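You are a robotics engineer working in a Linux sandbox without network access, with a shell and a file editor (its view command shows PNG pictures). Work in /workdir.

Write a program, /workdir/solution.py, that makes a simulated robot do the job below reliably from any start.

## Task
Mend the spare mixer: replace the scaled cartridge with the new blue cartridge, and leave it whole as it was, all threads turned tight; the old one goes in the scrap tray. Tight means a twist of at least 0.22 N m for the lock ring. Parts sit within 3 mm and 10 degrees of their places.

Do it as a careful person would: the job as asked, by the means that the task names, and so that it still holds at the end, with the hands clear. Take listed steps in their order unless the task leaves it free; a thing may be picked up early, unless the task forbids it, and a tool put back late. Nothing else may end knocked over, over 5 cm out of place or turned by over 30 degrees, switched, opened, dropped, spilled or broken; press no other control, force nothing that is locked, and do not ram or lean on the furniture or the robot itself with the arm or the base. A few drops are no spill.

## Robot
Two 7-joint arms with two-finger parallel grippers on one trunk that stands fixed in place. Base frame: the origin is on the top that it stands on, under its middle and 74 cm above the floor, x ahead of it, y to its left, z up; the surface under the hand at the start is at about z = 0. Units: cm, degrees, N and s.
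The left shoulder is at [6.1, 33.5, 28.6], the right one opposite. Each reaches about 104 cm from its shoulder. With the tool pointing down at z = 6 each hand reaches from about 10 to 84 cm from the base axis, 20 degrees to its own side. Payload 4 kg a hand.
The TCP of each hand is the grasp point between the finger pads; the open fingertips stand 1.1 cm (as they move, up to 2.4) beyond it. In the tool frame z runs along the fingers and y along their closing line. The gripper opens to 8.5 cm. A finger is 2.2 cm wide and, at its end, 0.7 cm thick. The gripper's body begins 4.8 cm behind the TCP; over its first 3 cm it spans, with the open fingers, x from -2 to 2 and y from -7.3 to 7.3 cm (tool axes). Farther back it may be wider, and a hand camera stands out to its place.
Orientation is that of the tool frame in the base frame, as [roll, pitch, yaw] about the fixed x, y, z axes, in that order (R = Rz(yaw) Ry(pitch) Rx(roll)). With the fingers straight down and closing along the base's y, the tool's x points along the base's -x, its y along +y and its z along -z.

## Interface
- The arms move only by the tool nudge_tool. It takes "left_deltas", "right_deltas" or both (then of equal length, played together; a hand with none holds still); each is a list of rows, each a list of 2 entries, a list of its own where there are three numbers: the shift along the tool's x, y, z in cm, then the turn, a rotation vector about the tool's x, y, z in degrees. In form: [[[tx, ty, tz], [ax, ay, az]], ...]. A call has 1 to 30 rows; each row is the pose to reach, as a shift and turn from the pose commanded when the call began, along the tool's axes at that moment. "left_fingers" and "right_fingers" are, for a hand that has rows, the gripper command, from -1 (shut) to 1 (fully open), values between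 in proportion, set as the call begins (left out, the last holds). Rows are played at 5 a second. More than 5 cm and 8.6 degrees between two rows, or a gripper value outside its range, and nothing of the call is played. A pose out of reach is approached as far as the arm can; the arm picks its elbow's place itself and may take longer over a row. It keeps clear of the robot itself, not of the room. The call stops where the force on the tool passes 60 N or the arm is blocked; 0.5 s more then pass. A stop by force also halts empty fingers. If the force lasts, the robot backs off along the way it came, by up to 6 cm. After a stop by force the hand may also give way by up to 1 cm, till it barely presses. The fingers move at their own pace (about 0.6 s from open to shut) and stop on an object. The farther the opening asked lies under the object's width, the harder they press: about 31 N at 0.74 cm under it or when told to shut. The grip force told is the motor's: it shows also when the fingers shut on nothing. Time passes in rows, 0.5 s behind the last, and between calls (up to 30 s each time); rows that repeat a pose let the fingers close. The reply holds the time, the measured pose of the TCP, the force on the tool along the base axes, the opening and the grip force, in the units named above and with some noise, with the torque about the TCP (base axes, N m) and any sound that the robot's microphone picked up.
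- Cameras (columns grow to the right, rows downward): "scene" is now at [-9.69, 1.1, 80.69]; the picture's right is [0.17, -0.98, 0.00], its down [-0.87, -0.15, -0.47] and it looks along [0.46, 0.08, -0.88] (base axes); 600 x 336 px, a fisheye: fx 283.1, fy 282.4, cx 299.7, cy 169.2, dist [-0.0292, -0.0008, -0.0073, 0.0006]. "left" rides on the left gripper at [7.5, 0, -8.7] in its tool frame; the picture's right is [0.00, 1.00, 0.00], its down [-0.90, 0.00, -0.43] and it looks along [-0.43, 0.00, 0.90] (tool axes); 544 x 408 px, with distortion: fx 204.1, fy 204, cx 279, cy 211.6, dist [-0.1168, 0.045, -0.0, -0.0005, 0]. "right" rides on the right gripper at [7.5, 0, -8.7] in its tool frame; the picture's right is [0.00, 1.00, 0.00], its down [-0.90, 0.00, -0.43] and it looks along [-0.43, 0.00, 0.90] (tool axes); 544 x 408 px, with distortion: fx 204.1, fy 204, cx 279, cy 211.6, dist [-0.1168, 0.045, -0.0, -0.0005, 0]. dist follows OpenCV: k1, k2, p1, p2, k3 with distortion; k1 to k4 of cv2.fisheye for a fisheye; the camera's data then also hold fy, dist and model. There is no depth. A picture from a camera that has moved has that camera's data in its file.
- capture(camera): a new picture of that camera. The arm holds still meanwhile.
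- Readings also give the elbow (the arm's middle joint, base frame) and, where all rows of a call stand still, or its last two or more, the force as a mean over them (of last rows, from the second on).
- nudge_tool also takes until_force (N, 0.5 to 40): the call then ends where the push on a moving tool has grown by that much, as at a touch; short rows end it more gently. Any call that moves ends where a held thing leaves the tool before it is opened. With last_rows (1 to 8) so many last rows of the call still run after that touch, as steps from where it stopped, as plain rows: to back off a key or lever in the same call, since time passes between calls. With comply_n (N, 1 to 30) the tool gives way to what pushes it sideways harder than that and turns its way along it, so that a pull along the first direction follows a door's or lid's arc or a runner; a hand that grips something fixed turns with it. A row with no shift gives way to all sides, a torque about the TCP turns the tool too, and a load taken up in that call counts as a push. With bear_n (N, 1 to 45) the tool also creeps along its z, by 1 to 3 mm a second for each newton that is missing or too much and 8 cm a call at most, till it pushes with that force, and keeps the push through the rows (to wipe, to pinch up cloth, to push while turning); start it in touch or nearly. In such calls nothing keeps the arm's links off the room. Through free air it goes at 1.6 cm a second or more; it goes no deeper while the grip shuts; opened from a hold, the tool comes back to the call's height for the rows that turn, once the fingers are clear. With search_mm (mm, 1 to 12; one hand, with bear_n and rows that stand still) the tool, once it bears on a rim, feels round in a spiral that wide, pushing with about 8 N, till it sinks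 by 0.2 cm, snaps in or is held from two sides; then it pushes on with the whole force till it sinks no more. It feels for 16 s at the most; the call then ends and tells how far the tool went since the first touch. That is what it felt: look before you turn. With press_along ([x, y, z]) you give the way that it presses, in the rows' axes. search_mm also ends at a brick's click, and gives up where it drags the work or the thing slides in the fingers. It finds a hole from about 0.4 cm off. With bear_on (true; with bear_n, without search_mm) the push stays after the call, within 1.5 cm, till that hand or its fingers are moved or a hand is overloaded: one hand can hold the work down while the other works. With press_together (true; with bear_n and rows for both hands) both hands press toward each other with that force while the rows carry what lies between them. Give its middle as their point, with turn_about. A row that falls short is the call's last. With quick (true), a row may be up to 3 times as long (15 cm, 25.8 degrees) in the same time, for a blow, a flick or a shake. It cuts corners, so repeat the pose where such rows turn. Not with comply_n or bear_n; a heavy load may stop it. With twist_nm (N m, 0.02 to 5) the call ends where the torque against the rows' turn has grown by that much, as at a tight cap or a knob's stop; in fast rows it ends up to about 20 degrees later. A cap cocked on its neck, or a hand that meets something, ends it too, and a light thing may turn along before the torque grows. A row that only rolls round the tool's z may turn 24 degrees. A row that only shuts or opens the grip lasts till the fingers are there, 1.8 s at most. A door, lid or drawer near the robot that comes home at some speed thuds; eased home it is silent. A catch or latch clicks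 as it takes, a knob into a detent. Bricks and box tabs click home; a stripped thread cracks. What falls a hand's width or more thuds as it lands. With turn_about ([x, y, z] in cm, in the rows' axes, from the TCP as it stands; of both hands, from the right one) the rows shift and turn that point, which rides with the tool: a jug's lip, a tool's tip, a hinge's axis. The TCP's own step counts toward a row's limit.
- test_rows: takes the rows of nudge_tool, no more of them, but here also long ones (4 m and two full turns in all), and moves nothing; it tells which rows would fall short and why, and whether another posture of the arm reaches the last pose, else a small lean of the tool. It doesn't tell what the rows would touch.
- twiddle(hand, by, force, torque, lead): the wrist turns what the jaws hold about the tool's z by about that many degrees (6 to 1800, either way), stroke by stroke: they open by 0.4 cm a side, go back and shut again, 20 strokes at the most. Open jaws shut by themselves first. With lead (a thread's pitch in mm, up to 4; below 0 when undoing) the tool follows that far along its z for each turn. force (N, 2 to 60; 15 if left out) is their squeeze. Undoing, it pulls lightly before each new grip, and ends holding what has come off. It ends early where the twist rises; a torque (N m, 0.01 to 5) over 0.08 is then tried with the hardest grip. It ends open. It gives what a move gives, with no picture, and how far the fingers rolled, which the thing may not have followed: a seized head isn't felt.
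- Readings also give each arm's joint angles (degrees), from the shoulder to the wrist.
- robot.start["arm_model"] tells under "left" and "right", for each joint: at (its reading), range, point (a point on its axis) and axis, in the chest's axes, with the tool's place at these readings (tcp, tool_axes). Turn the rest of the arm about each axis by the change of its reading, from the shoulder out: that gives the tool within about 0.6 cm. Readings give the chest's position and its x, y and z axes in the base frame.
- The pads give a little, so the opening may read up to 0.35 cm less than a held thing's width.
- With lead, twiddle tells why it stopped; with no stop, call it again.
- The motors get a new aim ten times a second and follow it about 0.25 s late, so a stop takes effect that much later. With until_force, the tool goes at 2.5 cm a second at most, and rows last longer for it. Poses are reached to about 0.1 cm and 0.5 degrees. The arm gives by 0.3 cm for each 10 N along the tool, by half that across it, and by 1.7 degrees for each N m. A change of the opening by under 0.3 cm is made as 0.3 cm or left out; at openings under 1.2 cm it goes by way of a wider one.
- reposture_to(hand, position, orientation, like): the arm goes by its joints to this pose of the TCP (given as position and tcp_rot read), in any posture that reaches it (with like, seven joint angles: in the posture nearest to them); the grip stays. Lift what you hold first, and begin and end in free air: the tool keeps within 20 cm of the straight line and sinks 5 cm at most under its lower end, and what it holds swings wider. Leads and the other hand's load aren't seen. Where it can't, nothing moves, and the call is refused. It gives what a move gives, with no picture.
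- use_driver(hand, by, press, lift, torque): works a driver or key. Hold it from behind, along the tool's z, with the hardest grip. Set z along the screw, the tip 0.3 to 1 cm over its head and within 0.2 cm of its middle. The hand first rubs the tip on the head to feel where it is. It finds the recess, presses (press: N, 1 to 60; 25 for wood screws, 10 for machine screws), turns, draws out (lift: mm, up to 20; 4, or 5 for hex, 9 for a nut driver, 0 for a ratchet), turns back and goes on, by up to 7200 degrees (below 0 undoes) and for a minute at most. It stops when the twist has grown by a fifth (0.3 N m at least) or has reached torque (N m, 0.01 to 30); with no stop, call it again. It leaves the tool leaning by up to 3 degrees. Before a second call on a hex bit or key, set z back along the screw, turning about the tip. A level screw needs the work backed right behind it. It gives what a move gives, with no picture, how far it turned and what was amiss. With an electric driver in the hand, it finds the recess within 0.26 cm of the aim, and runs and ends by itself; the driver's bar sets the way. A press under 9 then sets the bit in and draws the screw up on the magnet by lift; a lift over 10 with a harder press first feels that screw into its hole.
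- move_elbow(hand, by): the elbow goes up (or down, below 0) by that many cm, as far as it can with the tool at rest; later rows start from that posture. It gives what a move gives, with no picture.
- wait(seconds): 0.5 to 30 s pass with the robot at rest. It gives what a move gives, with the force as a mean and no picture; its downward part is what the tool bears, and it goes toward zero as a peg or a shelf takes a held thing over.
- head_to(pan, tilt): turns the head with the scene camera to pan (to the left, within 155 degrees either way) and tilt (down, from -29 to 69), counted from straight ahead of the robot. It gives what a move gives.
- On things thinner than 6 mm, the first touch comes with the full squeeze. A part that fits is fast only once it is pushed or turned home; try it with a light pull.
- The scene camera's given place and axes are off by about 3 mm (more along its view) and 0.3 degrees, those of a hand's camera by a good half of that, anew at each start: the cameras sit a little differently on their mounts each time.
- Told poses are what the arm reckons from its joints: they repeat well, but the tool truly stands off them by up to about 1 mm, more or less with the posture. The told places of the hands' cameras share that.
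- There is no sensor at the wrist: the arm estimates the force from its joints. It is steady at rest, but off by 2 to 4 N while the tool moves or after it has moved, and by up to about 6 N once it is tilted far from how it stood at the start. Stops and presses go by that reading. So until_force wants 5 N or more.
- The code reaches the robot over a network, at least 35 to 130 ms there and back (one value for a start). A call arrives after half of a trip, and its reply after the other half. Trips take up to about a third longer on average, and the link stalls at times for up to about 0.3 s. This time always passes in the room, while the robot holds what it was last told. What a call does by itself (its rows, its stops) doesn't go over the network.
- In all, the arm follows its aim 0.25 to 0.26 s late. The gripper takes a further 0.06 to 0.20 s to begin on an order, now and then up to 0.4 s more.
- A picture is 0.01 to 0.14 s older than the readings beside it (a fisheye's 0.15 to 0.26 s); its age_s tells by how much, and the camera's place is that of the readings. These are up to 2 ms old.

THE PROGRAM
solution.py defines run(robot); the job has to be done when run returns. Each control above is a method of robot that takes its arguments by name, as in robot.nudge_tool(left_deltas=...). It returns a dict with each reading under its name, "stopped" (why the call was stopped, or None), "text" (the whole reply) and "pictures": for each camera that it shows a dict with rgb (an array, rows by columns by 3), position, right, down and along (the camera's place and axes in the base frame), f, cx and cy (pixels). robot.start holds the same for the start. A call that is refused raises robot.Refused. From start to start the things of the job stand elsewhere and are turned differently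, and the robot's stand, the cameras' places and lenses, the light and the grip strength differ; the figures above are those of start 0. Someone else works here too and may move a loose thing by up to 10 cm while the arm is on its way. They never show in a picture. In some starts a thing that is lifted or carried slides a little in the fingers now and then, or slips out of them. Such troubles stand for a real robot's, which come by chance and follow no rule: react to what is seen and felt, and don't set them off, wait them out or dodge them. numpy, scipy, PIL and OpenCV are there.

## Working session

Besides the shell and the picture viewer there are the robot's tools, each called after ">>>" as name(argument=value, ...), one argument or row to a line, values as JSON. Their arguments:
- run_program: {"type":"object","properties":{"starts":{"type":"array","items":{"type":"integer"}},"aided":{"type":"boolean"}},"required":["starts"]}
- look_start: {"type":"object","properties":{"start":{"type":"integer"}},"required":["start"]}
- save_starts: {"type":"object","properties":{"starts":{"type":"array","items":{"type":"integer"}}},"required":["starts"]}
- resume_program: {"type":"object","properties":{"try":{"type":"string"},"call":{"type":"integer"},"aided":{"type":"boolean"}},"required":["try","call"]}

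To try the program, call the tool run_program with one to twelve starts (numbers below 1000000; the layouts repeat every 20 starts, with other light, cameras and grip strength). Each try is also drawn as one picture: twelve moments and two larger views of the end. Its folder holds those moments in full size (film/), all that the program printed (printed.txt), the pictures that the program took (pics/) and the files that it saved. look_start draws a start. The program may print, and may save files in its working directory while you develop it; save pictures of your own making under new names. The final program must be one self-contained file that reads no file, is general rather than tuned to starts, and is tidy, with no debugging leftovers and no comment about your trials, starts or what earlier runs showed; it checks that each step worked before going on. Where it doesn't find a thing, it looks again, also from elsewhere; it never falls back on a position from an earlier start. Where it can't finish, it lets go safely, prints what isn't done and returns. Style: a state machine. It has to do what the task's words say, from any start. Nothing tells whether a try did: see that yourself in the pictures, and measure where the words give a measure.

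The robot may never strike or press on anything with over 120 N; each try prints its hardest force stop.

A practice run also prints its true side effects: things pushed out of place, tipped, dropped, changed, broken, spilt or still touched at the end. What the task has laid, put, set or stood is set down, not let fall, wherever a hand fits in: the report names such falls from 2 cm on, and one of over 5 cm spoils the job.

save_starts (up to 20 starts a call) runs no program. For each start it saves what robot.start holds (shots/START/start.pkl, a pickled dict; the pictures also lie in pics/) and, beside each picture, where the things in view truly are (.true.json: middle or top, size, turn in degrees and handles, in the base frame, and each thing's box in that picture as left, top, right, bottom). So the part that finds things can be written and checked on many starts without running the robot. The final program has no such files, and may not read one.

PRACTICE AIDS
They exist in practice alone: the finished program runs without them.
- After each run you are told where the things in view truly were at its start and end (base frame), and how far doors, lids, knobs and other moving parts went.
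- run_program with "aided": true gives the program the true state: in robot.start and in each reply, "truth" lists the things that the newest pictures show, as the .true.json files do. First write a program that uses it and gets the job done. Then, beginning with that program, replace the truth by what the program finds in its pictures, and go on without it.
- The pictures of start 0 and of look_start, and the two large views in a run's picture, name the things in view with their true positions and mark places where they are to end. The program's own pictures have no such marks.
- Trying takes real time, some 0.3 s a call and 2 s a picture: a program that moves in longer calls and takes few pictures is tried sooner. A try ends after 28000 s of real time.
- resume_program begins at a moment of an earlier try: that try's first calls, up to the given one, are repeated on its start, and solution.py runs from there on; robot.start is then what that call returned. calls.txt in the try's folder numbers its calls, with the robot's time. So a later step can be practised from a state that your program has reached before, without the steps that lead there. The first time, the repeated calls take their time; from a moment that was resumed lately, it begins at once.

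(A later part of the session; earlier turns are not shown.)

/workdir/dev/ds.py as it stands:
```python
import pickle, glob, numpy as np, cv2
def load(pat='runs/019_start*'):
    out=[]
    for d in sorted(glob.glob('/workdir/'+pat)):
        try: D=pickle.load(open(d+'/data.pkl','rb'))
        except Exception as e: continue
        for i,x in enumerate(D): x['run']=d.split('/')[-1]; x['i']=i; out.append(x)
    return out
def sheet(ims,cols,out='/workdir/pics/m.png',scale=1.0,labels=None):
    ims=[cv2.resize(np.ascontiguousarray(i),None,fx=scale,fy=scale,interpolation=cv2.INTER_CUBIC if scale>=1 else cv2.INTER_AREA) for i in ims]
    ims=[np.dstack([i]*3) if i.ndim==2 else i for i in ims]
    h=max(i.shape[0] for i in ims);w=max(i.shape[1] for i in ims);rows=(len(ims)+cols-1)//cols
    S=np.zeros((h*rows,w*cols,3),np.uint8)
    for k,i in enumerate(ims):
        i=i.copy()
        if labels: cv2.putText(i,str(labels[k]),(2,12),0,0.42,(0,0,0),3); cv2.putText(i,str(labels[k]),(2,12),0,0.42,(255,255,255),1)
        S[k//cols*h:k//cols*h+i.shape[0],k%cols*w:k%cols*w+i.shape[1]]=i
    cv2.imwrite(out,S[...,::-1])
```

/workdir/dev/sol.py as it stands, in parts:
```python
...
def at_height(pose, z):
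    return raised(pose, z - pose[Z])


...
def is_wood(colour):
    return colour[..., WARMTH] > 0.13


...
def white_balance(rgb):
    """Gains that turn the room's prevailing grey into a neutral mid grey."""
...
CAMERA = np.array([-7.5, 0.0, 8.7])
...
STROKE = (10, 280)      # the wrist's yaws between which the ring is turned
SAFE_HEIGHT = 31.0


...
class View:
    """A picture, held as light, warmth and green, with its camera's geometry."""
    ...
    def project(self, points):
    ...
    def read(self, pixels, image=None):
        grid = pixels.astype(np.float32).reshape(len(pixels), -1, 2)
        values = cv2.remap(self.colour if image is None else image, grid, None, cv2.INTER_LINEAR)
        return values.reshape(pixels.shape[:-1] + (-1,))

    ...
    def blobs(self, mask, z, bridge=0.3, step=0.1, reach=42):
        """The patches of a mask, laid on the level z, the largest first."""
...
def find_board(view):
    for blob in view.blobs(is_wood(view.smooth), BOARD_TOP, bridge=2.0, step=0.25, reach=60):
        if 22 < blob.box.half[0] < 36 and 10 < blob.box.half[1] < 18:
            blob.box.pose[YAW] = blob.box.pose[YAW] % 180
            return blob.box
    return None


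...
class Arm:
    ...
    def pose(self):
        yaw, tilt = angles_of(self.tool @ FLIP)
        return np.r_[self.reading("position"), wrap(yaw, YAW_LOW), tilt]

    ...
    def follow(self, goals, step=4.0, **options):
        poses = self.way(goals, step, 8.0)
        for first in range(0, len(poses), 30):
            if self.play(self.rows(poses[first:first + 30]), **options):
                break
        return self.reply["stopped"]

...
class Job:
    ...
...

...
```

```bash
    def hand_for(self, pose):
        axes = frame(pose) @ self.axes.T
        yaw, tilt = angles_of(axes)
        return np.r_[pose[:3] - axes @ self.offset, wrap(yaw, YAW_LOW), tilt]

    def pose_at(self, hand):
        return np.r_[place(hand, self.offset), angles_of(frame(hand) @ self.axes)]


# ---------------------------------------------------------------- the job

class Job:
    """The state machine. Each state does one step and returns the next state."""

    def __init__(self, robot):
        self.robot = robot
        self.arm = Arm(robot, "left")
        self.gain = None                # the hand camera's white balance
        self.camera_error = np.zeros(3)
        self.board = self.tray = self.mixer = None
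        self.top = HANDLE               # the mixer's uppermost part
        self.proud = 0.0                # how far that stands above its seat
        self.places = {}                # the poses of the loose parts
        self.held = None
        self.astray = None              # a part that has slipped from the hand
        self.rebuilding = False
        self.done = set()               # the parts that are where they are to end
        self.visits = Counter()

    def run(self):
        state = self.find_work
        while state:
            self.visits[state] += 1
            try:
                state = state()
            except (Trouble, self.robot.Refused) as trouble:
                print(f"{state.__name__}: {trouble}")
                state = None if state == self.leave else self.recover
            if state and (self.visits[self.recover] > 14 or self.visits[self.inspect] > 45):
                state = self.leave
        missing = [part.name for part in (OLD, *STACK[1:]) if part not in self.done]
        print(f"Not done: {', '.join(missing)} not in place." if missing else "The mixer is mended.")

    # ------------------------------------------------------------ states

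    def find_work(self):
        """Find the board with the head's camera and take the right hand out of the way."""
        for pan in (0, 25, -25):
            self.robot.head_to(pan=pan, tilt=62)
            picture = self.robot.capture(camera="scene")["pictures"]["scene"]
            board = find_board(View(picture, white_balance(picture["rgb"])))
            if board:
                idle = Arm(self.robot, "right")
                aside = make_pose(board.pose[:2] + [4.5, -43.5], 34, -44)
                if idle.follow([at_height(idle.pose, max(idle.pose[Z], 34)), aside]):
                    raise Trouble("the right hand is blocked")
                self.board = board
                return self.survey
        print("The board is not to be seen.")
        return None

    def survey(self):
        """Find the mixer and the tray from above, and learn the hand camera's error."""
        self.mixer = None
        for spot in self.vantages():
            view = self.look_down(spot, 40, yaw=0)
            self.board = find_board(view) or self.board
            self.tray = find_tray(view) or self.tray
            mixer = find_mixer(view, self.board)
            if mixer is not None and self.tray:
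                break
        else:
            raise Trouble("the mixer or the tray is not to be seen")
        self.mixer = mixer
        for guess in self.sightings(view, BLUE)[:1]:
            self.places.setdefault(BLUE, guess)
        first, first_axes = self.look_into_mixer(yaw=0), frame(self.arm.pose)
        second, second_axes = self.look_into_mixer(yaw=180), frame(self.arm.pose)
        error = np.linalg.lstsq((first_axes - second_axes)[:2, :2], (second - first)[:2], rcond=None)[0]
        if np.linalg.norm(error) > 0.7:
            self.mixer = None
            raise Trouble("the mixer has moved")
        self.camera_error[:2] += error
        return self.inspect

    def inspect(self):
        """Look into the mixer and choose the next step."""
        self.look_into_mixer(yaw=90)
        astray, self.astray = self.astray, None
        if astray and astray is not self.top:
            self.locate(astray)
        self.rebuilding = self.top is None or self.rebuilding and self.top is not OLD
        if not self.rebuilding:
            return self.unscrew if self.top is RING else self.take_off
        if OLD not in self.done and self.visits[self.scrap] < 5:
            return self.scrap
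        if self.top and self.top not in self.done:
            return self.tighten if self.top is RING else self.press_home
        return self.leave if self.top is HANDLE else self.put_on

    def take_off(self):
        """Pull the uppermost part off the mixer."""
        if self.top is OLD:
            self.look_at_tray()
        pose = raised(self.home(self.top), self.proud)
        hand = raised(pose, self.top.grip)
        self.reach_round(hand, self.top.width)
        self.grab(self.top, pose, hand)
        return self.put_away

    def unscrew(self):
        """Undo the ring stroke by stroke until a light pull brings it off."""
        pose = self.home(RING)
        self.reach_round(make_pose(pose, pose[Z] + RING.grip, STROKE[0]), RING.width)
        stroke = STROKE[1] - STROKE[0]
        for turned in range(stroke, 2 * THREAD_TURN + 1, stroke):
            self.pinch(RING.width)
            self.arm.roll(STROKE[1] - self.arm.pose[YAW], 15, PITCH)
            hand = self.arm.pose
            if turned > THREAD_TURN:
                if not self.arm.follow([raised(hand, 1.5)], step=0.25, until_force=6):
                    self.held = Hold(RING, raised(hand, -RING.grip), hand, RING.width)
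                    return self.put_away
                self.arm.follow([hand], step=0.5)
            rise = PITCH * min(turned, THREAD_TURN) / 360
            self.regrip_ring(make_pose(pose, pose[Z] + rise + RING.grip, STROKE[0]))
        raise Trouble("the ring does not come off")

    def put_away(self):
        """Lift the held part clear of the mixer and set it down: in the tray, if it is scrap."""
        part = self.held.part
        self.move([raised(self.arm.pose, part.entry)], step=1.0)
        self.top = STACK[STACK.index(BLUE if part is OLD else part) - 1]
        self.proud = 0.0
        self.set_down()
        return self.inspect

    def scrap(self):
        """See that the old cartridge has been set down in the tray."""
        view = self.look_at_tray()
        floor = place(at_height(self.tray.pose, TRAY_FLOOR + 1), np.mgrid[-4:4:0.2, -3:3:0.2, 0:1].T[0])
        if OLD in self.places and is_scale(view.colour_at(floor)).mean() > 0.1:
            self.done.add(OLD)
        else:
            self.pick_up(OLD)
            self.set_down()
        return self.inspect

    def put_on(self):
        """Fetch the next part and lower it into its place."""
        part = STACK[STACK.index(self.top) + 1]
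        self.pick_up(part)
        home = self.home(part)
        if not part.grip_turns:
            home[YAW] = self.arm.pose[YAW]
        hand = self.held.hand_for(home)
        self.travel(raised(hand, part.entry + 1.5))
        self.settle(raised(hand, part.entry + 1.5))
        proud = self.touch(hand[Z] - 0.8) - hand[Z]
        if proud > part.caught:
            raise Trouble(f"the {part.name} does not go on")
        self.release()
        return self.inspect

    def tighten(self):
        """Screw the ring down stroke by stroke until it holds a firm twist."""
        hand = make_pose(self.mixer, RING.seat + RING.grip + PITCH * THREAD_TURN / 360, STROKE[1])
        self.reach_round(hand, RING.width)
        turned = 0.0
        while turned < 2 * THREAD_TURN:
            self.pinch(RING.width)
            if turned < 300:
                self.touch(hand[Z] - 1.0)
            tight = False
            while not tight and self.arm.pose[YAW] > STROKE[0] + 3:
                stopped = self.arm.roll(STROKE[0] - self.arm.pose[YAW], 10, PITCH, twist_nm=0.35)
                tight = (stopped or turned > THREAD_TURN) and self.holds_twist()
            turned += STROKE[1] - self.arm.pose[YAW]
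            if tight:
                self.release()
                if self.feel(RING) > 0.3:
                    return self.unscrew
                self.done.add(RING)
                return self.inspect
            self.regrip_ring(raised(hand, -PITCH * min(turned, THREAD_TURN) / 360))
        raise Trouble("the ring does not get tight")

    def press_home(self):
        """Feel whether the uppermost part is on its seat, and press it home."""
        self.proud = self.feel(self.top, press=12 if self.top is BLUE else 27)
        if self.proud > 0.35:
            print(f"The {self.top.name} stands {self.proud:.1f} cm proud.")
            return self.take_off
        self.proud = 0.0
        self.done.add(self.top)
        return self.inspect

    def recover(self):
        """Get the hand empty and clear after a step has failed."""
        self.arm.stay(5)
        if self.held and self.arm.opening > 0.4:
            self.held.width = self.arm.opening
            self.set_down()
        else:
            self.astray, self.held = self.held.part if self.held else self.astray, None
            self.arm.stay(opening=self.arm.opening + 1.5)
            self.move([at_height(self.arm.pose, SAFE_HEIGHT)])
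        if self.board is None:
            return self.find_work
        return self.survey if self.mixer is None else self.inspect

    def leave(self):
        """Let go of what is held and take the hand clear of the work."""
        if self.held and self.arm.opening > 0.4:
            self.held.width = self.arm.opening
            self.set_down()
        self.held = None
        self.arm.stay(opening=self.arm.opening + 1.5)
        self.move([at_height(self.arm.pose, SAFE_HEIGHT + 5)])
        return None

    # ------------------------------------------------------------ what stands where

    def home(self, part):
        return at_height(self.mixer, part.seat)

    def block(self):
        middle = place(self.mixer, (3.3, 0, 0))
        return Box(make_pose(middle, BLOCK_TOP, self.mixer[YAW]), (9.3, 5.5), depth=BLOCK_TOP - BOARD_TOP)

    def ground(self, xy):
        """The height of what a loose part rests on at this place."""
        tops = ((self.block(), BLOCK_TOP), (self.tray, TRAY_FLOOR), (self.board, BOARD_TOP))
        return next((z for box, z in tops if box.outside(xy) < 0), 0.0)

    def standing(self, but=None):
        """Boxes round the mixer's metal and the loose parts."""
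        top = STEM_TOP if self.top else NECK_TOP
        spout = make_pose(place(self.mixer, (8, 0, 0)), 14.3, self.mixer[YAW])
        boxes = [Box(at_height(self.mixer, top), rounding=2.9, depth=top - BLOCK_TOP),
                 Box(spout, (7, 0), 1.2, depth=5.0)]
        if self.top is HANDLE:
            boxes += boxes_of(HANDLE, self.home(HANDLE))
        for part, pose in self.places.items():
            boxes += boxes_of(part, pose) if part is not but else []
        return boxes

    def obstacles(self, but=None):
        """All that the hand keeps clear of, with the leaflet that leans behind the board."""
        if self.mixer is None:
            return [Box(at_height(self.board.pose, SAFE_HEIGHT - 6), self.board.half)]
        boxes = [self.block(), *self.standing(but)]
        length, width = self.tray.half
        for x, y in ((length, 0), (-length, 0), (0, width), (0, -width)):
            middle = make_pose(place(self.tray.pose, (0.96 * x, 0.96 * y, 0)), TRAY_RIM, self.tray.pose[YAW])
            boxes.append(Box(middle, (length - abs(x), width - abs(y)), 0.25))
        for step in range(5):
            middle = place(self.board.pose, (0, -self.board.half[1] - 12 - 3 * step, 0))
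            boxes.append(Box(make_pose(middle, 4.5 * (step + 1), self.board.pose[YAW]), (45, 10)))
        return boxes

    def discs(self, opening):
        return np.vstack([hand_discs(opening), self.held.discs]) if self.held else hand_discs(opening)

    # ------------------------------------------------------------ looking

    def look(self):
        picture = self.robot.capture(camera="left")["pictures"]["left"]
        if self.gain is None:
            self.gain = white_balance(picture["rgb"])
        return View(picture, self.gain, frame(self.arm.pose) @ self.camera_error)

    def look_down(self, xy, height, yaw):
        """Take a picture with the camera straight above a place, at about this height and yaw."""
        choices = [(rise, turn) for rise in (0, 3, 6, 10, 14) for turn in range(-150, 181, 30)]
        for rise, turn in sorted(choices, key=lambda choice: 25 * choice[0] + abs(choice[1])):
            hand = make_pose(xy, height + rise, wrap(yaw + turn, YAW_LOW))
            hand[:3] = place(hand, -CAMERA)
            if clearance([hand], hand_discs(8.5), self.obstacles()) > 1.2 and self.can_reach(hand):
                self.travel(hand, opening=8.5)
                return self.look()
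        raise Trouble("no place to look from is in reach")

    def vantages(self):
        spots = [(0, 2), (0, 8), (-14, 2), (14, 2), (0, -6), (-14, -5), (14, -5)]
        return [place(self.board.pose, (*spot, 0)) for spot in spots]

    def look_into_mixer(self, yaw):
        for _ in range(4):
            view = self.look_down(self.mixer, 32.5, yaw)
            seen = read_mixer(view, self.mixer)
            if seen:
                self.mixer, self.top = seen
                if apart(self.mixer, view.position) < 0.5:
                    return self.mixer
            elif (rough := find_mixer(view, self.board)) is not None:
                self.mixer = rough
            else:
                break
        self.mixer = None
        raise Trouble("the mixer is not where it was")

    def look_at_tray(self):
        for spot, height in [(self.tray.pose, 26), *((spot, 40) for spot in self.vantages())]:
            view = self.look_down(spot, height, yaw=90)
            if tray := find_tray(view):
                self.tray = tray
                return view
        raise Trouble("the tray is not to be seen")

    def sightings(self, view, part):
        """Rough poses of the patches in a picture that could be this part, the likeliest first."""
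        mask = part.colour(view.smooth) & ~view.covered(self.standing(but=part), 0.3)
        mask &= view.covered([self.board], 8.0 if part is BLUE else 0.0)
        blobs = [blob for blob in view.blobs(mask, BOARD_TOP + 2) if 0.4 < blob.area / part.area < 3]
        blobs.sort(key=lambda blob: abs(np.log(blob.area / part.area)))
        return [make_pose(blob.core, self.ground(blob.core), bearing(blob.middle - blob.core))
                for blob in blobs]

    def measure(self, part, guess):
        """A loose part's exact pose, if it is about where it is thought to be."""
        for _ in range(4):
            self.places[part] = guess
            height = max(guess[Z] + part.shape[-1][2] + 14.5, 19.7)
            view = self.look_down(guess, height, guess[YAW] if part is HANDLE else 90)
            pose, quality = read_part(view, part, at_height(guess, self.ground(guess)))
            if quality > 0.55 and apart(pose, view.position) < 0.5:
                self.places[part] = pose
                return pose
            guesses = [pose] if quality > 0.55 else self.sightings(view, part)
            if not guesses:
                break
            guess = min(guesses, key=lambda other: apart(other, guess))
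        del self.places[part]
        return None

    def locate(self, part):
        """Find a loose part: first where it was, then all over the board."""
        if part in self.places and (pose := self.measure(part, self.places[part])) is not None:
            return pose
        for spot in self.vantages():
            for guess in self.sightings(self.look_down(spot, 40, yaw=0), part)[:2]:
                if (pose := self.measure(part, guess)) is not None:
                    return pose
        raise Trouble(f"the {part.name} is not to be seen")

    def still_there(self, part, pose):
        seen, quality = self.look().fit(part.edges, pose)
        return quality > 0.3 and apart(seen, pose) < 0.7

    # ------------------------------------------------------------ going

    def route(self, goal, opening):
        """Up, over and down to a pose, no higher than is needed to pass what stands between."""
        start, discs, boxes = self.arm.pose, self.discs(opening), self.obstacles()
        for height in np.arange(max(start[Z], goal[Z]), 46, 1.0):
            corners = [at_height(start, height), at_height(goal, height)]
            if clearance(np.linspace(*corners, 40), discs, boxes) > (2.2 if self.held else 1.0):
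                break
        goals = corners + [goal]
        return [pose for pose, last in zip(goals, [start] + corners) if np.abs(pose - last).max() > 0.01]

    def can_reach(self, goal):
        return self.arm.can_follow(self.route(goal, self.arm.opening) or [goal])

    def check_hold(self):
        if self.held and abs(self.arm.opening - self.held.width) > 0.45:
            raise Trouble(f"the {self.held.part.name} has slipped")

    def move(self, goals, **options):
        stopped = self.arm.follow(goals, **options)
        self.check_hold()
        if stopped or np.linalg.norm((self.arm.pose - goals[-1])[:3]) > 1.2:
            raise Trouble(stopped or "the hand falls short")

    def travel(self, goal, opening=None):
        if opening is not None and self.arm.pose[Z] < 11:
            self.move([at_height(self.arm.pose, 11)])
        goals = self.route(goal, max(opening or 0, self.arm.opening))
        self.move(goals or [goal], opening=opening)

    def settle(self, goal):
        for _ in range(3):
            if apart(self.arm.pose, goal) > 0.04 or abs(self.arm.pose[Z] - goal[Z]) > 0.1:
                self.move([goal])

    def touch(self, lowest):
        """Go straight down until something bears the hand twice alike. Gives the height of that."""
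        goal, last = at_height(self.arm.pose, lowest), np.inf
        for _ in range(4):
            stopped = self.arm.follow([goal], step=0.25, until_force=6)
            self.check_hold()
            height = self.arm.pose[Z]
            if last - height < 0.2:
                return last
            if not stopped:
                break
            last = height
        raise Trouble("nothing is felt under the hand")

    # ------------------------------------------------------------ handling

    def reach_round(self, hand, width):
        """Bring the open fingers down on both sides of a part on the mixer."""
        self.travel(raised(hand, 4.5), opening=width + 2)
        self.lower_to(hand)

    def lower_to(self, hand):
        for _ in range(2):
            self.arm.follow([hand], step=0.5, until_force=8)
            if self.arm.pose[Z] < hand[Z] + 0.25:
                return self.settle(hand)
        raise Trouble("something is under the fingers")

    def pinch(self, width):
        self.arm.stay(opening=0)
        if abs(self.arm.opening - width) > 0.35:
            raise Trouble(f"the fingers hold {self.arm.opening:.1f} cm, not {width:.1f}")

    def grab(self, part, pose, hand):
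        hand = np.r_[self.arm.pose[:3], hand[3:]]
        self.pinch(part.width)
        self.held = Hold(part, pose, hand, part.width)
        self.places.pop(part, None)

    def release(self):
        self.held = None
        self.arm.stay(opening=self.arm.opening + 2)
        self.move([raised(self.arm.pose, 4.5)])

    def grasps(self, part, pose):
        """Poses of the hand on a loose part, with the part's, the best first."""
        choices = []
        for turn in part.grip_turns or range(0, 360, 30):
            yaw = wrap(turn + (pose[YAW] if part.grip_turns else 90), YAW_LOW)
            own = pose if part.grip_turns else make_pose(pose, pose[Z], yaw)
            for lean in (0, 15, -15, 30, -30):
                tilt = pose[TILT] * np.cos(np.radians(turn)) + lean
                hand = make_pose(pose, pose[Z], yaw, tilt)
                pads = place(pose, (0, 0, part.grip - 1.4 + abs(np.sin(np.radians(lean)))))
                hand[:3] = pads + frame(hand) @ (0, 0, 1.4)
                room = clearance([hand], hand_discs(part.width + 2), self.obstacles(but=part))
                if room > 0.1:
                    cost = abs(lean) + 0.03 * abs(yaw - 110) - 8 * min(room, 2)
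                    choices.append((cost, hand, own))
        return [choice[1:] for choice in sorted(choices, key=lambda choice: choice[0])]

    def pick_up(self, part):
        for _ in range(4):
            for hand, pose in self.grasps(part, self.locate(part)):
                if self.can_reach(hand):
                    break
            else:
                raise Trouble(f"the hand cannot get at the {part.name}")
            self.travel(raised(hand, 5), opening=part.width + 2)
            if self.still_there(part, pose):
                self.lower_to(hand)
                if self.still_there(part, pose):
                    return self.grab(part, pose, hand)
        raise Trouble(f"the {part.name} does not keep its place")

    def free_spots(self):
        """Poses on the board with room for the held part and the hand, the nearest first."""
        part, now = self.held.part, self.held.pose_at(self.arm.pose)
        if part is OLD:
            yield make_pose(self.tray.pose, TRAY_FLOOR, now[YAW])
        length, width = np.subtract(self.board.half, 4.0)
        spots = place(self.board.pose, np.mgrid[-length:length:1.0, -width:width:1.0, 0:1].reshape(3, -1).T)
        discs, boxes = self.discs(part.width + 2), self.obstacles()
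        for spot in sorted(spots, key=lambda spot: apart(spot, now)):
            pose = make_pose(spot, BOARD_TOP, self.mixer[YAW] if part is HANDLE else now[YAW])
            on_board = max(self.board.outside(box.pose) for box in boxes_of(part, pose)) < -3
            if on_board and self.ground(spot) == BOARD_TOP:
                if clearance([self.held.hand_for(pose)], discs, boxes) > 1.5:
                    yield pose

    def set_down(self):
        part = self.held.part
        for pose in self.free_spots():
            hand = self.held.hand_for(pose)
            if self.can_reach(hand):
                self.travel(raised(hand, 2.5))
                self.touch(hand[Z] - 1.5)
                self.places[part] = pose
                return self.release()
        raise Trouble(f"there is no room for the {part.name}")

    def regrip_ring(self, hand):
        self.arm.stay(opening=RING.width + 1.5)
        self.arm.roll(hand[YAW] - self.arm.pose[YAW], 22)
        self.move([hand])
        self.settle(hand)

    def holds_twist(self):
        """Turn the ring on in small steps, and tell whether it keeps resisting firmly."""
        firm = 0
        for step in range(8):
            self.arm.roll(-4, 3, rest=3)
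            firm = firm + 1 if self.arm.reading("ft_torque")[Z] > TIGHT else 0
            if firm == 3 or step > 3 and not firm:
                break
        return firm == 3

    def feel(self, part, press=0):
        """Rest the fingertips on a part on the mixer. Gives how far it stands above its seat."""
        opening, height = part.probe
        hand = at_height(self.mixer, height)
        self.travel(raised(hand, 3.5), opening=opening)
        self.arm.stay(2)
        felt = self.touch(height - 0.8)
        if press and felt < height + 0.6:
            self.arm.stay(10, bear_n=press)
            felt = self.arm.pose[Z]
        above = raised(hand, 4)
        if self.arm.follow([above]):
            self.move([above])
        return felt - height


def run(robot):
    Job(robot).run()
E
cat > wrap.py <<'E'


# ======================= dev wrapper =======================
import pickle, sys, traceback, builtins, time as _time
_LOG = open('log.txt', 'w')
def log(*a):
    print(*a, file=_LOG); _LOG.flush()
_print = builtins.print
np.set_printoptions(precision=2, suppress=True, linewidth=200)
NAMES = ['blue cartridge', 'lock ring', 'dome cover', 'mixer handle', 'scaled cartridge', 'spare mixer', 'scrap tray']
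def _axis(t):
    a = np.radians(t['yaw']); k = {'spare mixer': 4.87, 'mixer handle': 3.38, 'blue cartridge': -0.15, 'scaled cartridge': -0.15}.get(t['name'], 0)
    return np.array(t['centre'][:2]) + k * np.array([np.cos(a), np.sin(a)])
class Proxy:
    def __init__(s, r):
        s.r = r; s.start = r.start; s.Refused = r.Refused; s.T = {}; s.data = []; s.last = r.start; s.job = None; s.n = 0; s.rel = None; s.note(r.start)
    def note(s, rep):
        held = s.job.held.part.name.replace('handle', 'mixer handle') if s.job and s.job.held else None
        if not held: s.rel = None
        for t in rep.get('truth') or []:
            n = t['name']
            if n not in NAMES: continue
            o = s.T.get(n)
            if n == held:
                R = Rotation.from_euler('xyz', s.last['left_tcp_rot'], degrees=True).as_matrix()
                rel = R.T @ (np.array(t['centre']) - s.last['left_position'])
                if s.rel is None: s.rel = (rel, t['tilt'])
                elif np.linalg.norm(rel - s.rel[0]) > 0.25 or abs(t['tilt'] - s.rel[1]) > 2:
                    log('   !! INHAND', s.last['time'], n, rel - s.rel[0], 'tilt', t['tilt'], t['centre'], 'op', s.last['left_opening']); s.rel = (rel, t['tilt'])
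            elif o and (np.linalg.norm(np.array(o['centre']) - t['centre']) > 0.25 or (n != 'lock ring' and abs(wrap(o['yaw'] - t['yaw'])) > 2)):
                log('   !! MOVED', s.last['time'], n, o['centre'], o['yaw'], '->', t['centre'], t['yaw'], t['tilt'])
            s.T[n] = t
    def __getattr__(s, name):
        f = getattr(s.r, name)
        def g(**kw):
            s.n += 1
            rep = f(**kw)
            if 'left_position' in rep:
                s.last = rep
                if rep['stopped'] and 'as much as was asked' not in rep['stopped']: log('   !! STOP', s.n, rep['time'], rep['left_position'], rep['stopped'])
                if rep.get('heard'): log('   heard', rep['time'], rep['heard'])
            s.note(rep)
            if name == 'capture':
                s.data.append(dict(call=s.n, state=s.state, pic=rep['pictures'][kw['camera']], last={k: v for k, v in s.last.items() if k not in ('pictures', 'truth')}, known=dict(s.T), gain=s.job.gain, err=s.job.camera_error.copy()))
            if name == 'test_rows' and 'every row is in reach' not in rep: log('   unreachable', rep['text'][:150].replace('\n', ' | '))
            return rep
        return g
def _trace(cls, name, fmt=None, state=False):
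    f = getattr(cls, name)
    def g(self, *a, **k):
        if state: P.state = name; log(name.upper(), 'call', P.n, 't', P.last['time'], self.top.name if self.top else None)
        r = f(self, *a, **k)
        if fmt: log('  ', name, *fmt(self, a, r))
        return r
    g.__name__ = name; setattr(cls, name, g)
def _err(name, pose):
    t = P.T.get(name.replace('handle', 'mixer handle'))
    if t is None or pose is None: return ''
    return 'err', pose[:2] - _axis(t), round(wrap(pose[3] - t['yaw'] - 180), 1), 'tilt', t['tilt']
for _n in STATES if 'STATES' in globals() else 'find_work survey inspect take_off unscrew put_away scrap put_on tighten press_home recover leave'.split(): _trace(Job, _n, state=True)
_trace(Job, 'look_into_mixer', lambda s, a, r: (r, s.top and s.top.name, *_err('spare mixer', r)))
_trace(Job, 'measure', lambda s, a, r: (a[0].name, r, *_err(a[0].name, r)))
_trace(Job, 'touch', lambda s, a, r: (r, 'lowest', round(a[0], 2)))
_trace(Job, 'feel', lambda s, a, r: (a[0].name, round(r, 2)))
_trace(Job, 'grab', lambda s, a, r: (a[0].name, s.arm.pose, s.held.offset, s.arm.opening))
_trace(Job, 'still_there', lambda s, a, r: (r,))
_trace(Job, 'holds_twist', lambda s, a, r: (r,))
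_trace(Job, 'release', lambda s, a, r: (s.arm.pose,))
_trace(Arm, 'roll', lambda s, a, r: (round(a[0]), 'yaw', round(s.pose[3], 1), 'z', s.pose[2], 'T', s.reading('ft_torque')[2], 'F', s.reading('wrist_force'), bool(r), P.T.get('lock ring', {}).get('yaw')))
_fit = View.fit
def _f(self, edges, pose, **k):
    r = _fit(self, edges, pose, **k); _LOG.write(' q%.2f/%.2f' % (r[1], apart(r[0], pose))); return r
View.fit = _f
def run(robot):
    global P
    P = Proxy(robot); P.state = ''
    def pr(*a, **k):
        if k.get('file') is None: log('  ##', *a)
        _print(*a, **k)
    builtins.print = pr
    P.job = Job(P)
    try:
        if 'prepare' in globals(): prepare(P.job)
        P.job.run()
    except Exception:
        log(traceback.format_exc()); _print(traceback.format_exc()[-600:])
    finally:
        builtins.print = _print
        log('END', P.n, P.last['time'], [(n, t['centre'], t['yaw'], t['tilt']) for n, t in P.T.items()])
        pickle.dump(P.data, open('data.pkl', 'wb'))
E
cat > t9.py <<'E'
from ds import *
from sol import *
from cam import axis
import time
np.set_printoptions(precision=2,suppress=True,linewidth=220)
for s in range(20):
    st=pickle.load(open('../shots/%d/start.pkl'%s,'rb')); pic=st['pictures']['scene']
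    import json
    T={t['name']:t for t in json.load(open(glob.glob('../shots/%d/pics/*scene*.true.json'%s)[0]))['things']}
    t0=time.time(); b=find_board(View(pic,white_balance(pic['rgb'])))
    print(s,None if b is None else (b.pose[:2]-T['mixer parts board']['centre'][:2],round(b.pose[3],1),np.array(b.half)),round(time.time()-t0,2))
d=pickle.load(open('../runs/020_start0/over0.pkl','rb')); v=View(d['pic'],white_balance(d['pic']['rgb'])); b=find_board(v); print(b,find_tray(v),find_mixer(v,b))
D=load(); CAL=pickle.load(open('cal.pkl','rb'))
G={x['run']:white_balance(x['pic']['rgb']) for x in D if x['tag']=='mixer0'}
def tool(x): return Rotation.from_euler('xyz',x['last']['left_tcp_rot'],degrees=True).as_matrix()
def view(x): return View(x['pic'],G[x['run']],tool(x)@CAL[x['run']][1])
for st in range(1,7):
    E=[];N=Counter();t0=time.time()
    for x in D:
        if x['tag']=='nadir mixer%d'%st:
            t=x['known']['spare mixer']; c=CAL[x['run']][0] if np.linalg.norm(CAL[x['run']][0]-axis(t))<0.25 else axis(t)
            r=read_mixer(view(x),make_pose(c+[0.4,-0.3],0,96))
            if r is None: N['fail']+=1; continue
            N[r[1] and r[1].name]+=1; E.append(np.r_[r[0][:2]-c,wrap(r[0][3]-t['yaw']-180)])
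    E=np.array(E); print(st,dict(N),E.mean(0),E.std(0),np.abs(E).max(0),round((time.time()-t0)/len(E),2))
for part in (BLUE,RING,DOME,HANDLE):
    E=[];n=part.name.replace('handle','mixer handle')
    for x in D:
        if x['tag']=='nadir '+n and x['known'][n]['centre'][2]<10:
            t=x['known'][n]; p,q=read_part(view(x),part,make_pose(axis(t)+[0.3,0.2],1,t['yaw']+184))
            E.append(np.r_[p[:2]-axis(t),wrap(p[3]-t['yaw']-180),p[4]-t['tilt'],q])
    E=np.array(E); print(n,len(E),E.mean(0),E.min(0),E.max(0))
E
python3 t9.py
```

```text
0 (array([ 0.64, -0.15]), np.float64(90.0), array([27.75, 13.5 ])) 0.09
1 None 0.04Traceback (most recent call last):
  File "/workdir/dev/t9.py", line 11, in <module>
    print(s,None if b is None else (b.pose[:2]-T['mixer parts board']['centre'][:2],round(b.pose[3],1),np.array(b.half)),round(time.time()-t0,2))
                                               ~^^^^^^^^^^^^^^^^^^^^^
KeyError: 'mixer parts board'
```

```bash
cd /workdir/dev; python3 - <<'E'
s=open('t9.py').read()
s=s.replace("    t0=time.time(); b=find_board","    if 'mixer parts board' not in T: print(s,'not in view',find_board(View(pic,white_balance(pic['rgb']))) is not None,st['head pan, tilt'],list(T)); continue\n    t0=time.time(); b=find_board")
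open('t9.py','w').write(s)
E
python3 t9.py
```

```text
0 (array([ 0.64, -0.15]), np.float64(90.0), array([27.75, 13.5 ])) 0.07
1 None 0.04
2 not in view True [10.3, 45.5] ['blue cartridge', 'dome cover', 'mixer handle', 'mixer scrap', 'tidy tray', 'tidy parts board', 'spare mixer', 'scrap tray', 'sponge cradle']
3 (array([0.59, 0.26]), np.float64(90.0), array([27.75, 13.5 ])) 0.06
4 (array([0.25, 0.17]), np.float64(90.0), array([27.88, 13.38])) 0.05
5 (array([-0.36,  0.49]), np.float64(90.0), array([27.75, 13.38])) 0.05
6 (array([0.1 , 0.35]), np.float64(90.0), array([27.75, 13.38])) 0.06
7 (array([0.57, 0.59]), np.float64(90.0), array([27.75, 13.5 ])) 0.05
8 (array([1.04, 4.45]), np.float64(90.0), array([23.38, 12.12])) 0.05
9 (array([0.26, 0.2 ]), np.float64(90.0), array([27.75, 13.5 ])) 0.06
10 (array([0.09, 0.33]), np.float64(90.3), array([27.74, 13.41])) 0.05
11 (array([0.11, 0.13]), np.float64(90.0), array([27.75, 13.5 ])) 0.05
12 (array([-0.34,  0.2 ]), np.float64(90.0), array([27.75, 13.5 ])) 0.06
13 (array([0.06, 0.29]), np.float64(90.0), array([27.5, 13.5])) 0.06
14 (array([ 0.21, -0.01]), np.float64(90.0), array([27.75, 13.38])) 0.06
15 (array([0.17, 0.68]), np.float64(90.0), array([28.  , 13.62])) 0.06
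16 None 0.06
17 (array([-0.21,  0.2 ]), np.float64(90.0), array([27.62, 13.38])) 0.06
18 (array([-0.26, -0.18]), np.float64(90.0), array([27.88, 13.38])) 0.05
19 (array([0.28, 0.31]), np.float64(90.0), array([27.88, 13.5 ])) 0.05
Box(pose=array([28.57,  1.22,  1.  , 90.  ,  0.  ]), half=(27.75, 13.375), rounding=0.0, depth=0.0) Box(pose=array([ 34.69, -19.14,   3.5 ,  90.  ,   0.  ]), half=(5.5, 4.5), rounding=0.0, depth=2.5) [30.11 -1.29  0.   90.44  0.  ]
1 {'handle': 24} [ 0.05 -0.    0.21] [0.03 0.02 0.54] [0.1  0.04 1.23] 0.05
2 {'dome cover': 24} [ 0.01 -0.   -0.46] [0.01 0.02 0.16] [0.03 0.04 0.81] 0.05
3 {'lock ring': 24} [ 0.01 -0.01 -0.39] [0.02 0.02 0.29] [0.04 0.06 0.89] 0.05
4 {'scaled cartridge': 22} [ 0.02 -0.02 -0.35] [0.04 0.02 0.25] [0.09 0.05 0.84] 0.05
5 {None: 20} [ 0.01 -0.02 -0.32] [0.04 0.03 0.33] [0.08 0.06 1.07] 0.05
6 {'blue cartridge': 20} [ 0.01 -0.05 -0.35] [0.05 0.05 0.33] [0.12 0.18 0.97] 0.05
blue cartridge 12 [-0.02 -0.02  0.14  0.    0.93] [-0.18 -0.08 -0.91  0.    0.8 ] [0.1  0.07 1.96 0.   1.  ]
lock ring 10 [-0.01 -0.04  4.    0.    0.83] [-0.1  -0.13  4.    0.    0.74] [0.1  0.04 4.   0.   0.88]
dome cover 10 [-0.07 -0.03  4.    0.    0.68] [-0.22 -0.17  4.    0.    0.62] [0.05 0.05 4.   0.   0.73]
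mixer handle 10 [-0.08 -0.16 -0.34  0.    0.7 ] [-0.21 -0.34 -1.01  0.    0.46] [ 0.07 -0.02  0.32  0.    0.85]
```

```bash
cd /workdir/dev; cat > v1.py <<'E'
from ds import *
from sol import *
ims=[]
for s in (1,16,8,2):
    st=pickle.load(open('../shots/%d/start.pkl'%s,'rb')); pic=st['pictures']['scene']; v=View(pic,white_balance(pic['rgb'])); im=pic['rgb'].copy(); im[is_wood(v.smooth),2]=255
    ims.append(im); print(st['head pan, tilt'],[(np.round(b.box.half),b.box.pose.round()) for b in v.blobs(is_wood(v.smooth),1,2.0,0.25,60)[:2]])
sheet(ims,2)
E
python3 v1.py
```

```text
[27.4, 37.3] [(array([17.,  9.]), array([38., 11.,  1., 90.,  0.])), (array([4., 1.]), array([ 72., 110.,   1.,  73.,   0.]))]
[-12.6, 39.1] [(array([28.,  8.]), array([39., -4.,  1., 90.,  0.])), (array([2., 2.]), array([ 81., -36.,   1., 166.,   0.]))]
[29.1, 40.0] [(array([23., 12.]), array([30., 15.,  1., 90.,  0.]))]
[10.3, 45.5] [(array([28., 13.]), array([34.,  6.,  1., 90.,  0.])), (array([3., 2.]), array([ 82., -39.,   1., 171.,   0.]))]
```

View /workdir/pics/m.png

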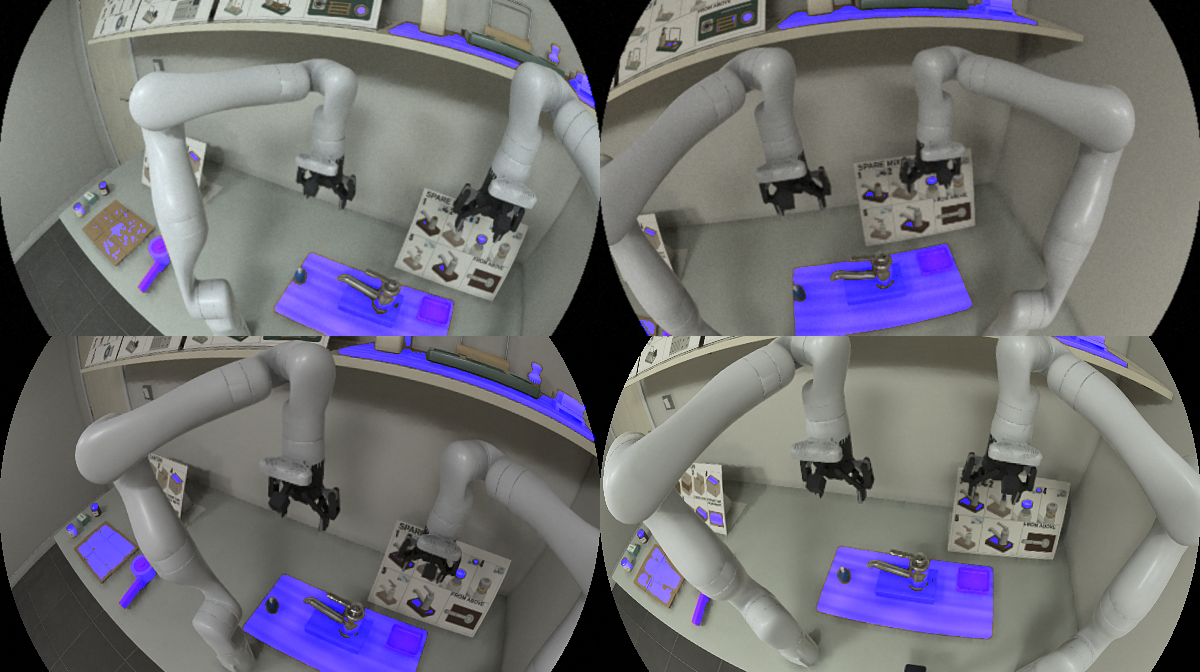

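```bash
cd /workdir/dev; python3 - <<'E'
import json,glob,pickle,numpy as np
from sol import *
for s in (1,2,8):
    T=json.load(open(glob.glob('../shots/%d/pics/*scene*.true.json'%s)[0]))['things']
    print(s,[(t['name'],t.get('centre'),t.get('size'),t.get('foot_top_z')) for t in T if t.get('centre',[0,0,0])[2]>25 or 'spare' in t['name']])
st=pickle.load(open('../shots/2/start.pkl','rb')); pic=st['pictures']['scene']; v=View(pic,white_balance(pic['rgb'])); print(v.position)
st=pickle.load(open('../shots/1/start.pkl','rb')); pic=st['pictures']['scene']; v=View(pic,white_balance(pic['rgb'])); print(v.position)
for x in (45,50,55,60,65,70):
  print(x,[ (z,v.project(np.array([x,10,z],float)).round().tolist()) for z in (55,60,65,70,75)])
E
```

```text
1 [('spare mixer', [35.1, 3.4, 8.1], [21.7, 11.0, 14.2], [1.0, 15.2]), ('tidy tray', [56.6, -14.0, 78.2], [24.0, 10.4, 2.4], [77.0, 79.4]), ('tidy parts board', [59.1, -14.0, 78.7], [56.0, 27.0, 5.4], [76.0, 81.4]), ('sponge cradle', [53.1, -34.0, 79.1], [8.2, 5.4, 4.2], [77.0, 81.2])]
2 [('tidy tray', [56.6, -9.0, 78.2], [24.0, 10.4, 2.4], [77.0, 79.4]), ('tidy parts board', [59.1, -9.0, 78.7], [56.0, 27.0, 5.4], [76.0, 81.4]), ('spare mixer', [35.1, 8.4, 8.1], [21.7, 11.0, 14.2], [1.0, 15.2]), ('sponge cradle', [53.1, -29.0, 79.1], [8.2, 5.4, 4.2], [77.0, 81.2])]
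8 [('spare mixer', [30.1, 13.4, 8.1], [21.7, 11.0, 14.2], [1.0, 15.2]), ('square flask', [49.6, 16.0, 83.0], [5.2, 5.2, 12.0], [77.0, 89.0])]
[-8.04  1.45 82.81]
[-8.3   4.   84.01]
45 [(55, [390.0, 135.0]), (60, [394.0, 114.0]), (65, [398.0, 92.0]), (70, [402.0, 68.0]), (75, [405.0, 43.0])]
50 [(55, [395.0, 125.0]), (60, [398.0, 106.0]), (65, [402.0, 85.0]), (70, [405.0, 62.0]), (75, [408.0, 40.0])]
55 [(55, [398.0, 117.0]), (60, [402.0, 98.0]), (65, [405.0, 79.0]), (70, [408.0, 58.0]), (75, [411.0, 37.0])]
60 [(55, [402.0, 110.0]), (60, [405.0, 92.0]), (65, [408.0, 73.0]), (70, [410.0, 54.0]), (75, [413.0, 34.0])]
65 [(55, [404.0, 103.0]), (60, [407.0, 86.0]), (65, [410.0, 69.0]), (70, [413.0, 51.0]), (75, [415.0, 32.0])]
70 [(55, [407.0, 97.0]), (60, [409.0, 81.0]), (65, [412.0, 65.0]), (70, [414.0, 48.0]), (75, [416.0, 31.0])]
```

```bash
cd /workdir/dev; python3 - <<'E'
s=open('sol.py').read()
s=s.replace("if 22 < blob.box.half[0] < 36 and 10 < blob.box.half[1] < 18:","if 26 < blob.box.half[0] < 30.5 and 12 < blob.box.half[1] < 15.5:")
s=s.replace("SAFE_HEIGHT = 31.0\n","SAFE_HEIGHT = 31.0      # here the fingers pass over everything on the bench\nCEILING = 34.0          # up to here the wrist passes under the shelf\n")
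s=s.replace("[4.5, -43.5], 34, -44)","[3, -43.5], CEILING - 1, -44)").replace("idle.follow([at_height(idle.pose, max(idle.pose[Z], 34)), aside])","idle.follow([at_height(idle.pose, aside[Z]), aside])")
s=s.replace("self.move([at_height(self.arm.pose, SAFE_HEIGHT + 5)])","self.move([at_height(self.arm.pose, CEILING)])")
s=s.replace("for rise in (0, 3, 6, 10, 14) for turn in range(-150, 181, 30)]","for rise in (0, 3, 6, 10, 14) for turn in range(-150, 181, 30)\n                   if height + rise - CAMERA[Z] <= CEILING]")
s=s.replace("np.arange(max(start[Z], goal[Z]), 46, 1.0):","[*np.arange(max(start[Z], goal[Z]), CEILING), CEILING]:")
open('sol.py','w').write(s)
E
cat sol.py wrap.py > ../solution.py
```

```text
(no output)
```

>>> run_program(
  starts=[0,2],
  aided=true,
)

```text
start 0: the program ran to its end; ended at 521 s after 332 calls; force stops 0; side effects: none; picture: runs/022_start0/film.png
truly, at the start (base frame, cm): blue cartridge middle [33.1, 24.2, 4.4], turned 158.0 degrees; dome cover middle [30.1, -1.5, 15.3], turned -90.0 degrees; mixer handle middle [30.1, 1.9, 18.5], turned -90.0 degrees; mixer scrap top [34.6, -19.5, 1.4], turned -90.0 degrees; mixer leaflet middle [54.4, -22.8, 13.3], turned -90.0 degrees; scrap tray middle [34.6, -19.5, 2.3], turned -90.0 degrees; spare mixer middle [30.1, 3.4, 8.1], turned -90.0 degrees; mixer parts board middle [28.6, 1.0, 0.5], turned -90.0 degrees
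truly, at the end (base frame, cm): dome cover middle [30.1, -1.5, 15.3], turned -89.0 degrees; mixer handle middle [30.1, 1.9, 18.5], turned -90.0 degrees; scaled cartridge middle [34.8, -19.7, 4.8], turned -90.0 degrees; mixer scrap top [34.6, -19.5, 1.4], turned -90.0 degrees; spare mixer middle [30.1, 3.4, 8.1], turned -90.0 degrees; mixer parts board middle [28.6, 1.0, 0.5], turned -90.0 degrees; mixer leaflet middle [54.4, -22.8, 13.3], turned -90.0 degrees; scrap tray middle [34.6, -19.5, 2.3], turned -90.0 degrees
put_on: the handle does not go on
The mixer is mended.

start 2: the program ran to its end; ended at 530 s after 317 calls; force stops 0; side effects: none; picture: runs/022_start2/film.png
truly, at the start (base frame, cm): blue cartridge middle [33.8, 27.4, 4.4], turned 116.0 degrees; dome cover middle [35.1, 3.5, 15.3], turned -90.0 degrees; mixer handle middle [35.1, 6.9, 18.5], turned -90.0 degrees; mixer scrap top [39.6, -14.5, 1.4], turned -90.0 degrees; tidy tray middle [56.6, -9.0, 78.2], turned -90.0 degrees; tidy parts board middle [59.1, -9.0, 78.7], turned -90.0 degrees; spare mixer middle [35.1, 8.4, 8.1], turned -90.0 degrees; scrap tray middle [39.6, -14.5, 2.3], turned -90.0 degrees; sponge cradle middle [53.1, -29.0, 79.1], turned -95.0 degrees
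truly, at the end (base frame, cm): dome cover middle [35.1, 3.4, 15.3], turned -93.0 degrees; mixer handle middle [35.1, 6.8, 18.5], turned -89.0 degrees; scaled cartridge middle [39.6, -14.8, 4.8], turned -90.0 degrees; mixer scrap top [39.6, -14.5, 1.4], turned -90.0 degrees; spare mixer middle [35.1, 8.3, 8.1], turned -90.0 degrees; mixer parts board middle [33.6, 6.0, 0.5], turned -90.0 degrees; mixer leaflet middle [62.1, -25.9, 13.3], turned -88.0 degrees; scrap tray middle [39.6, -14.5, 2.3], turned -90.0 degrees
put_on: the handle does not go on
The mixer is mended.
```

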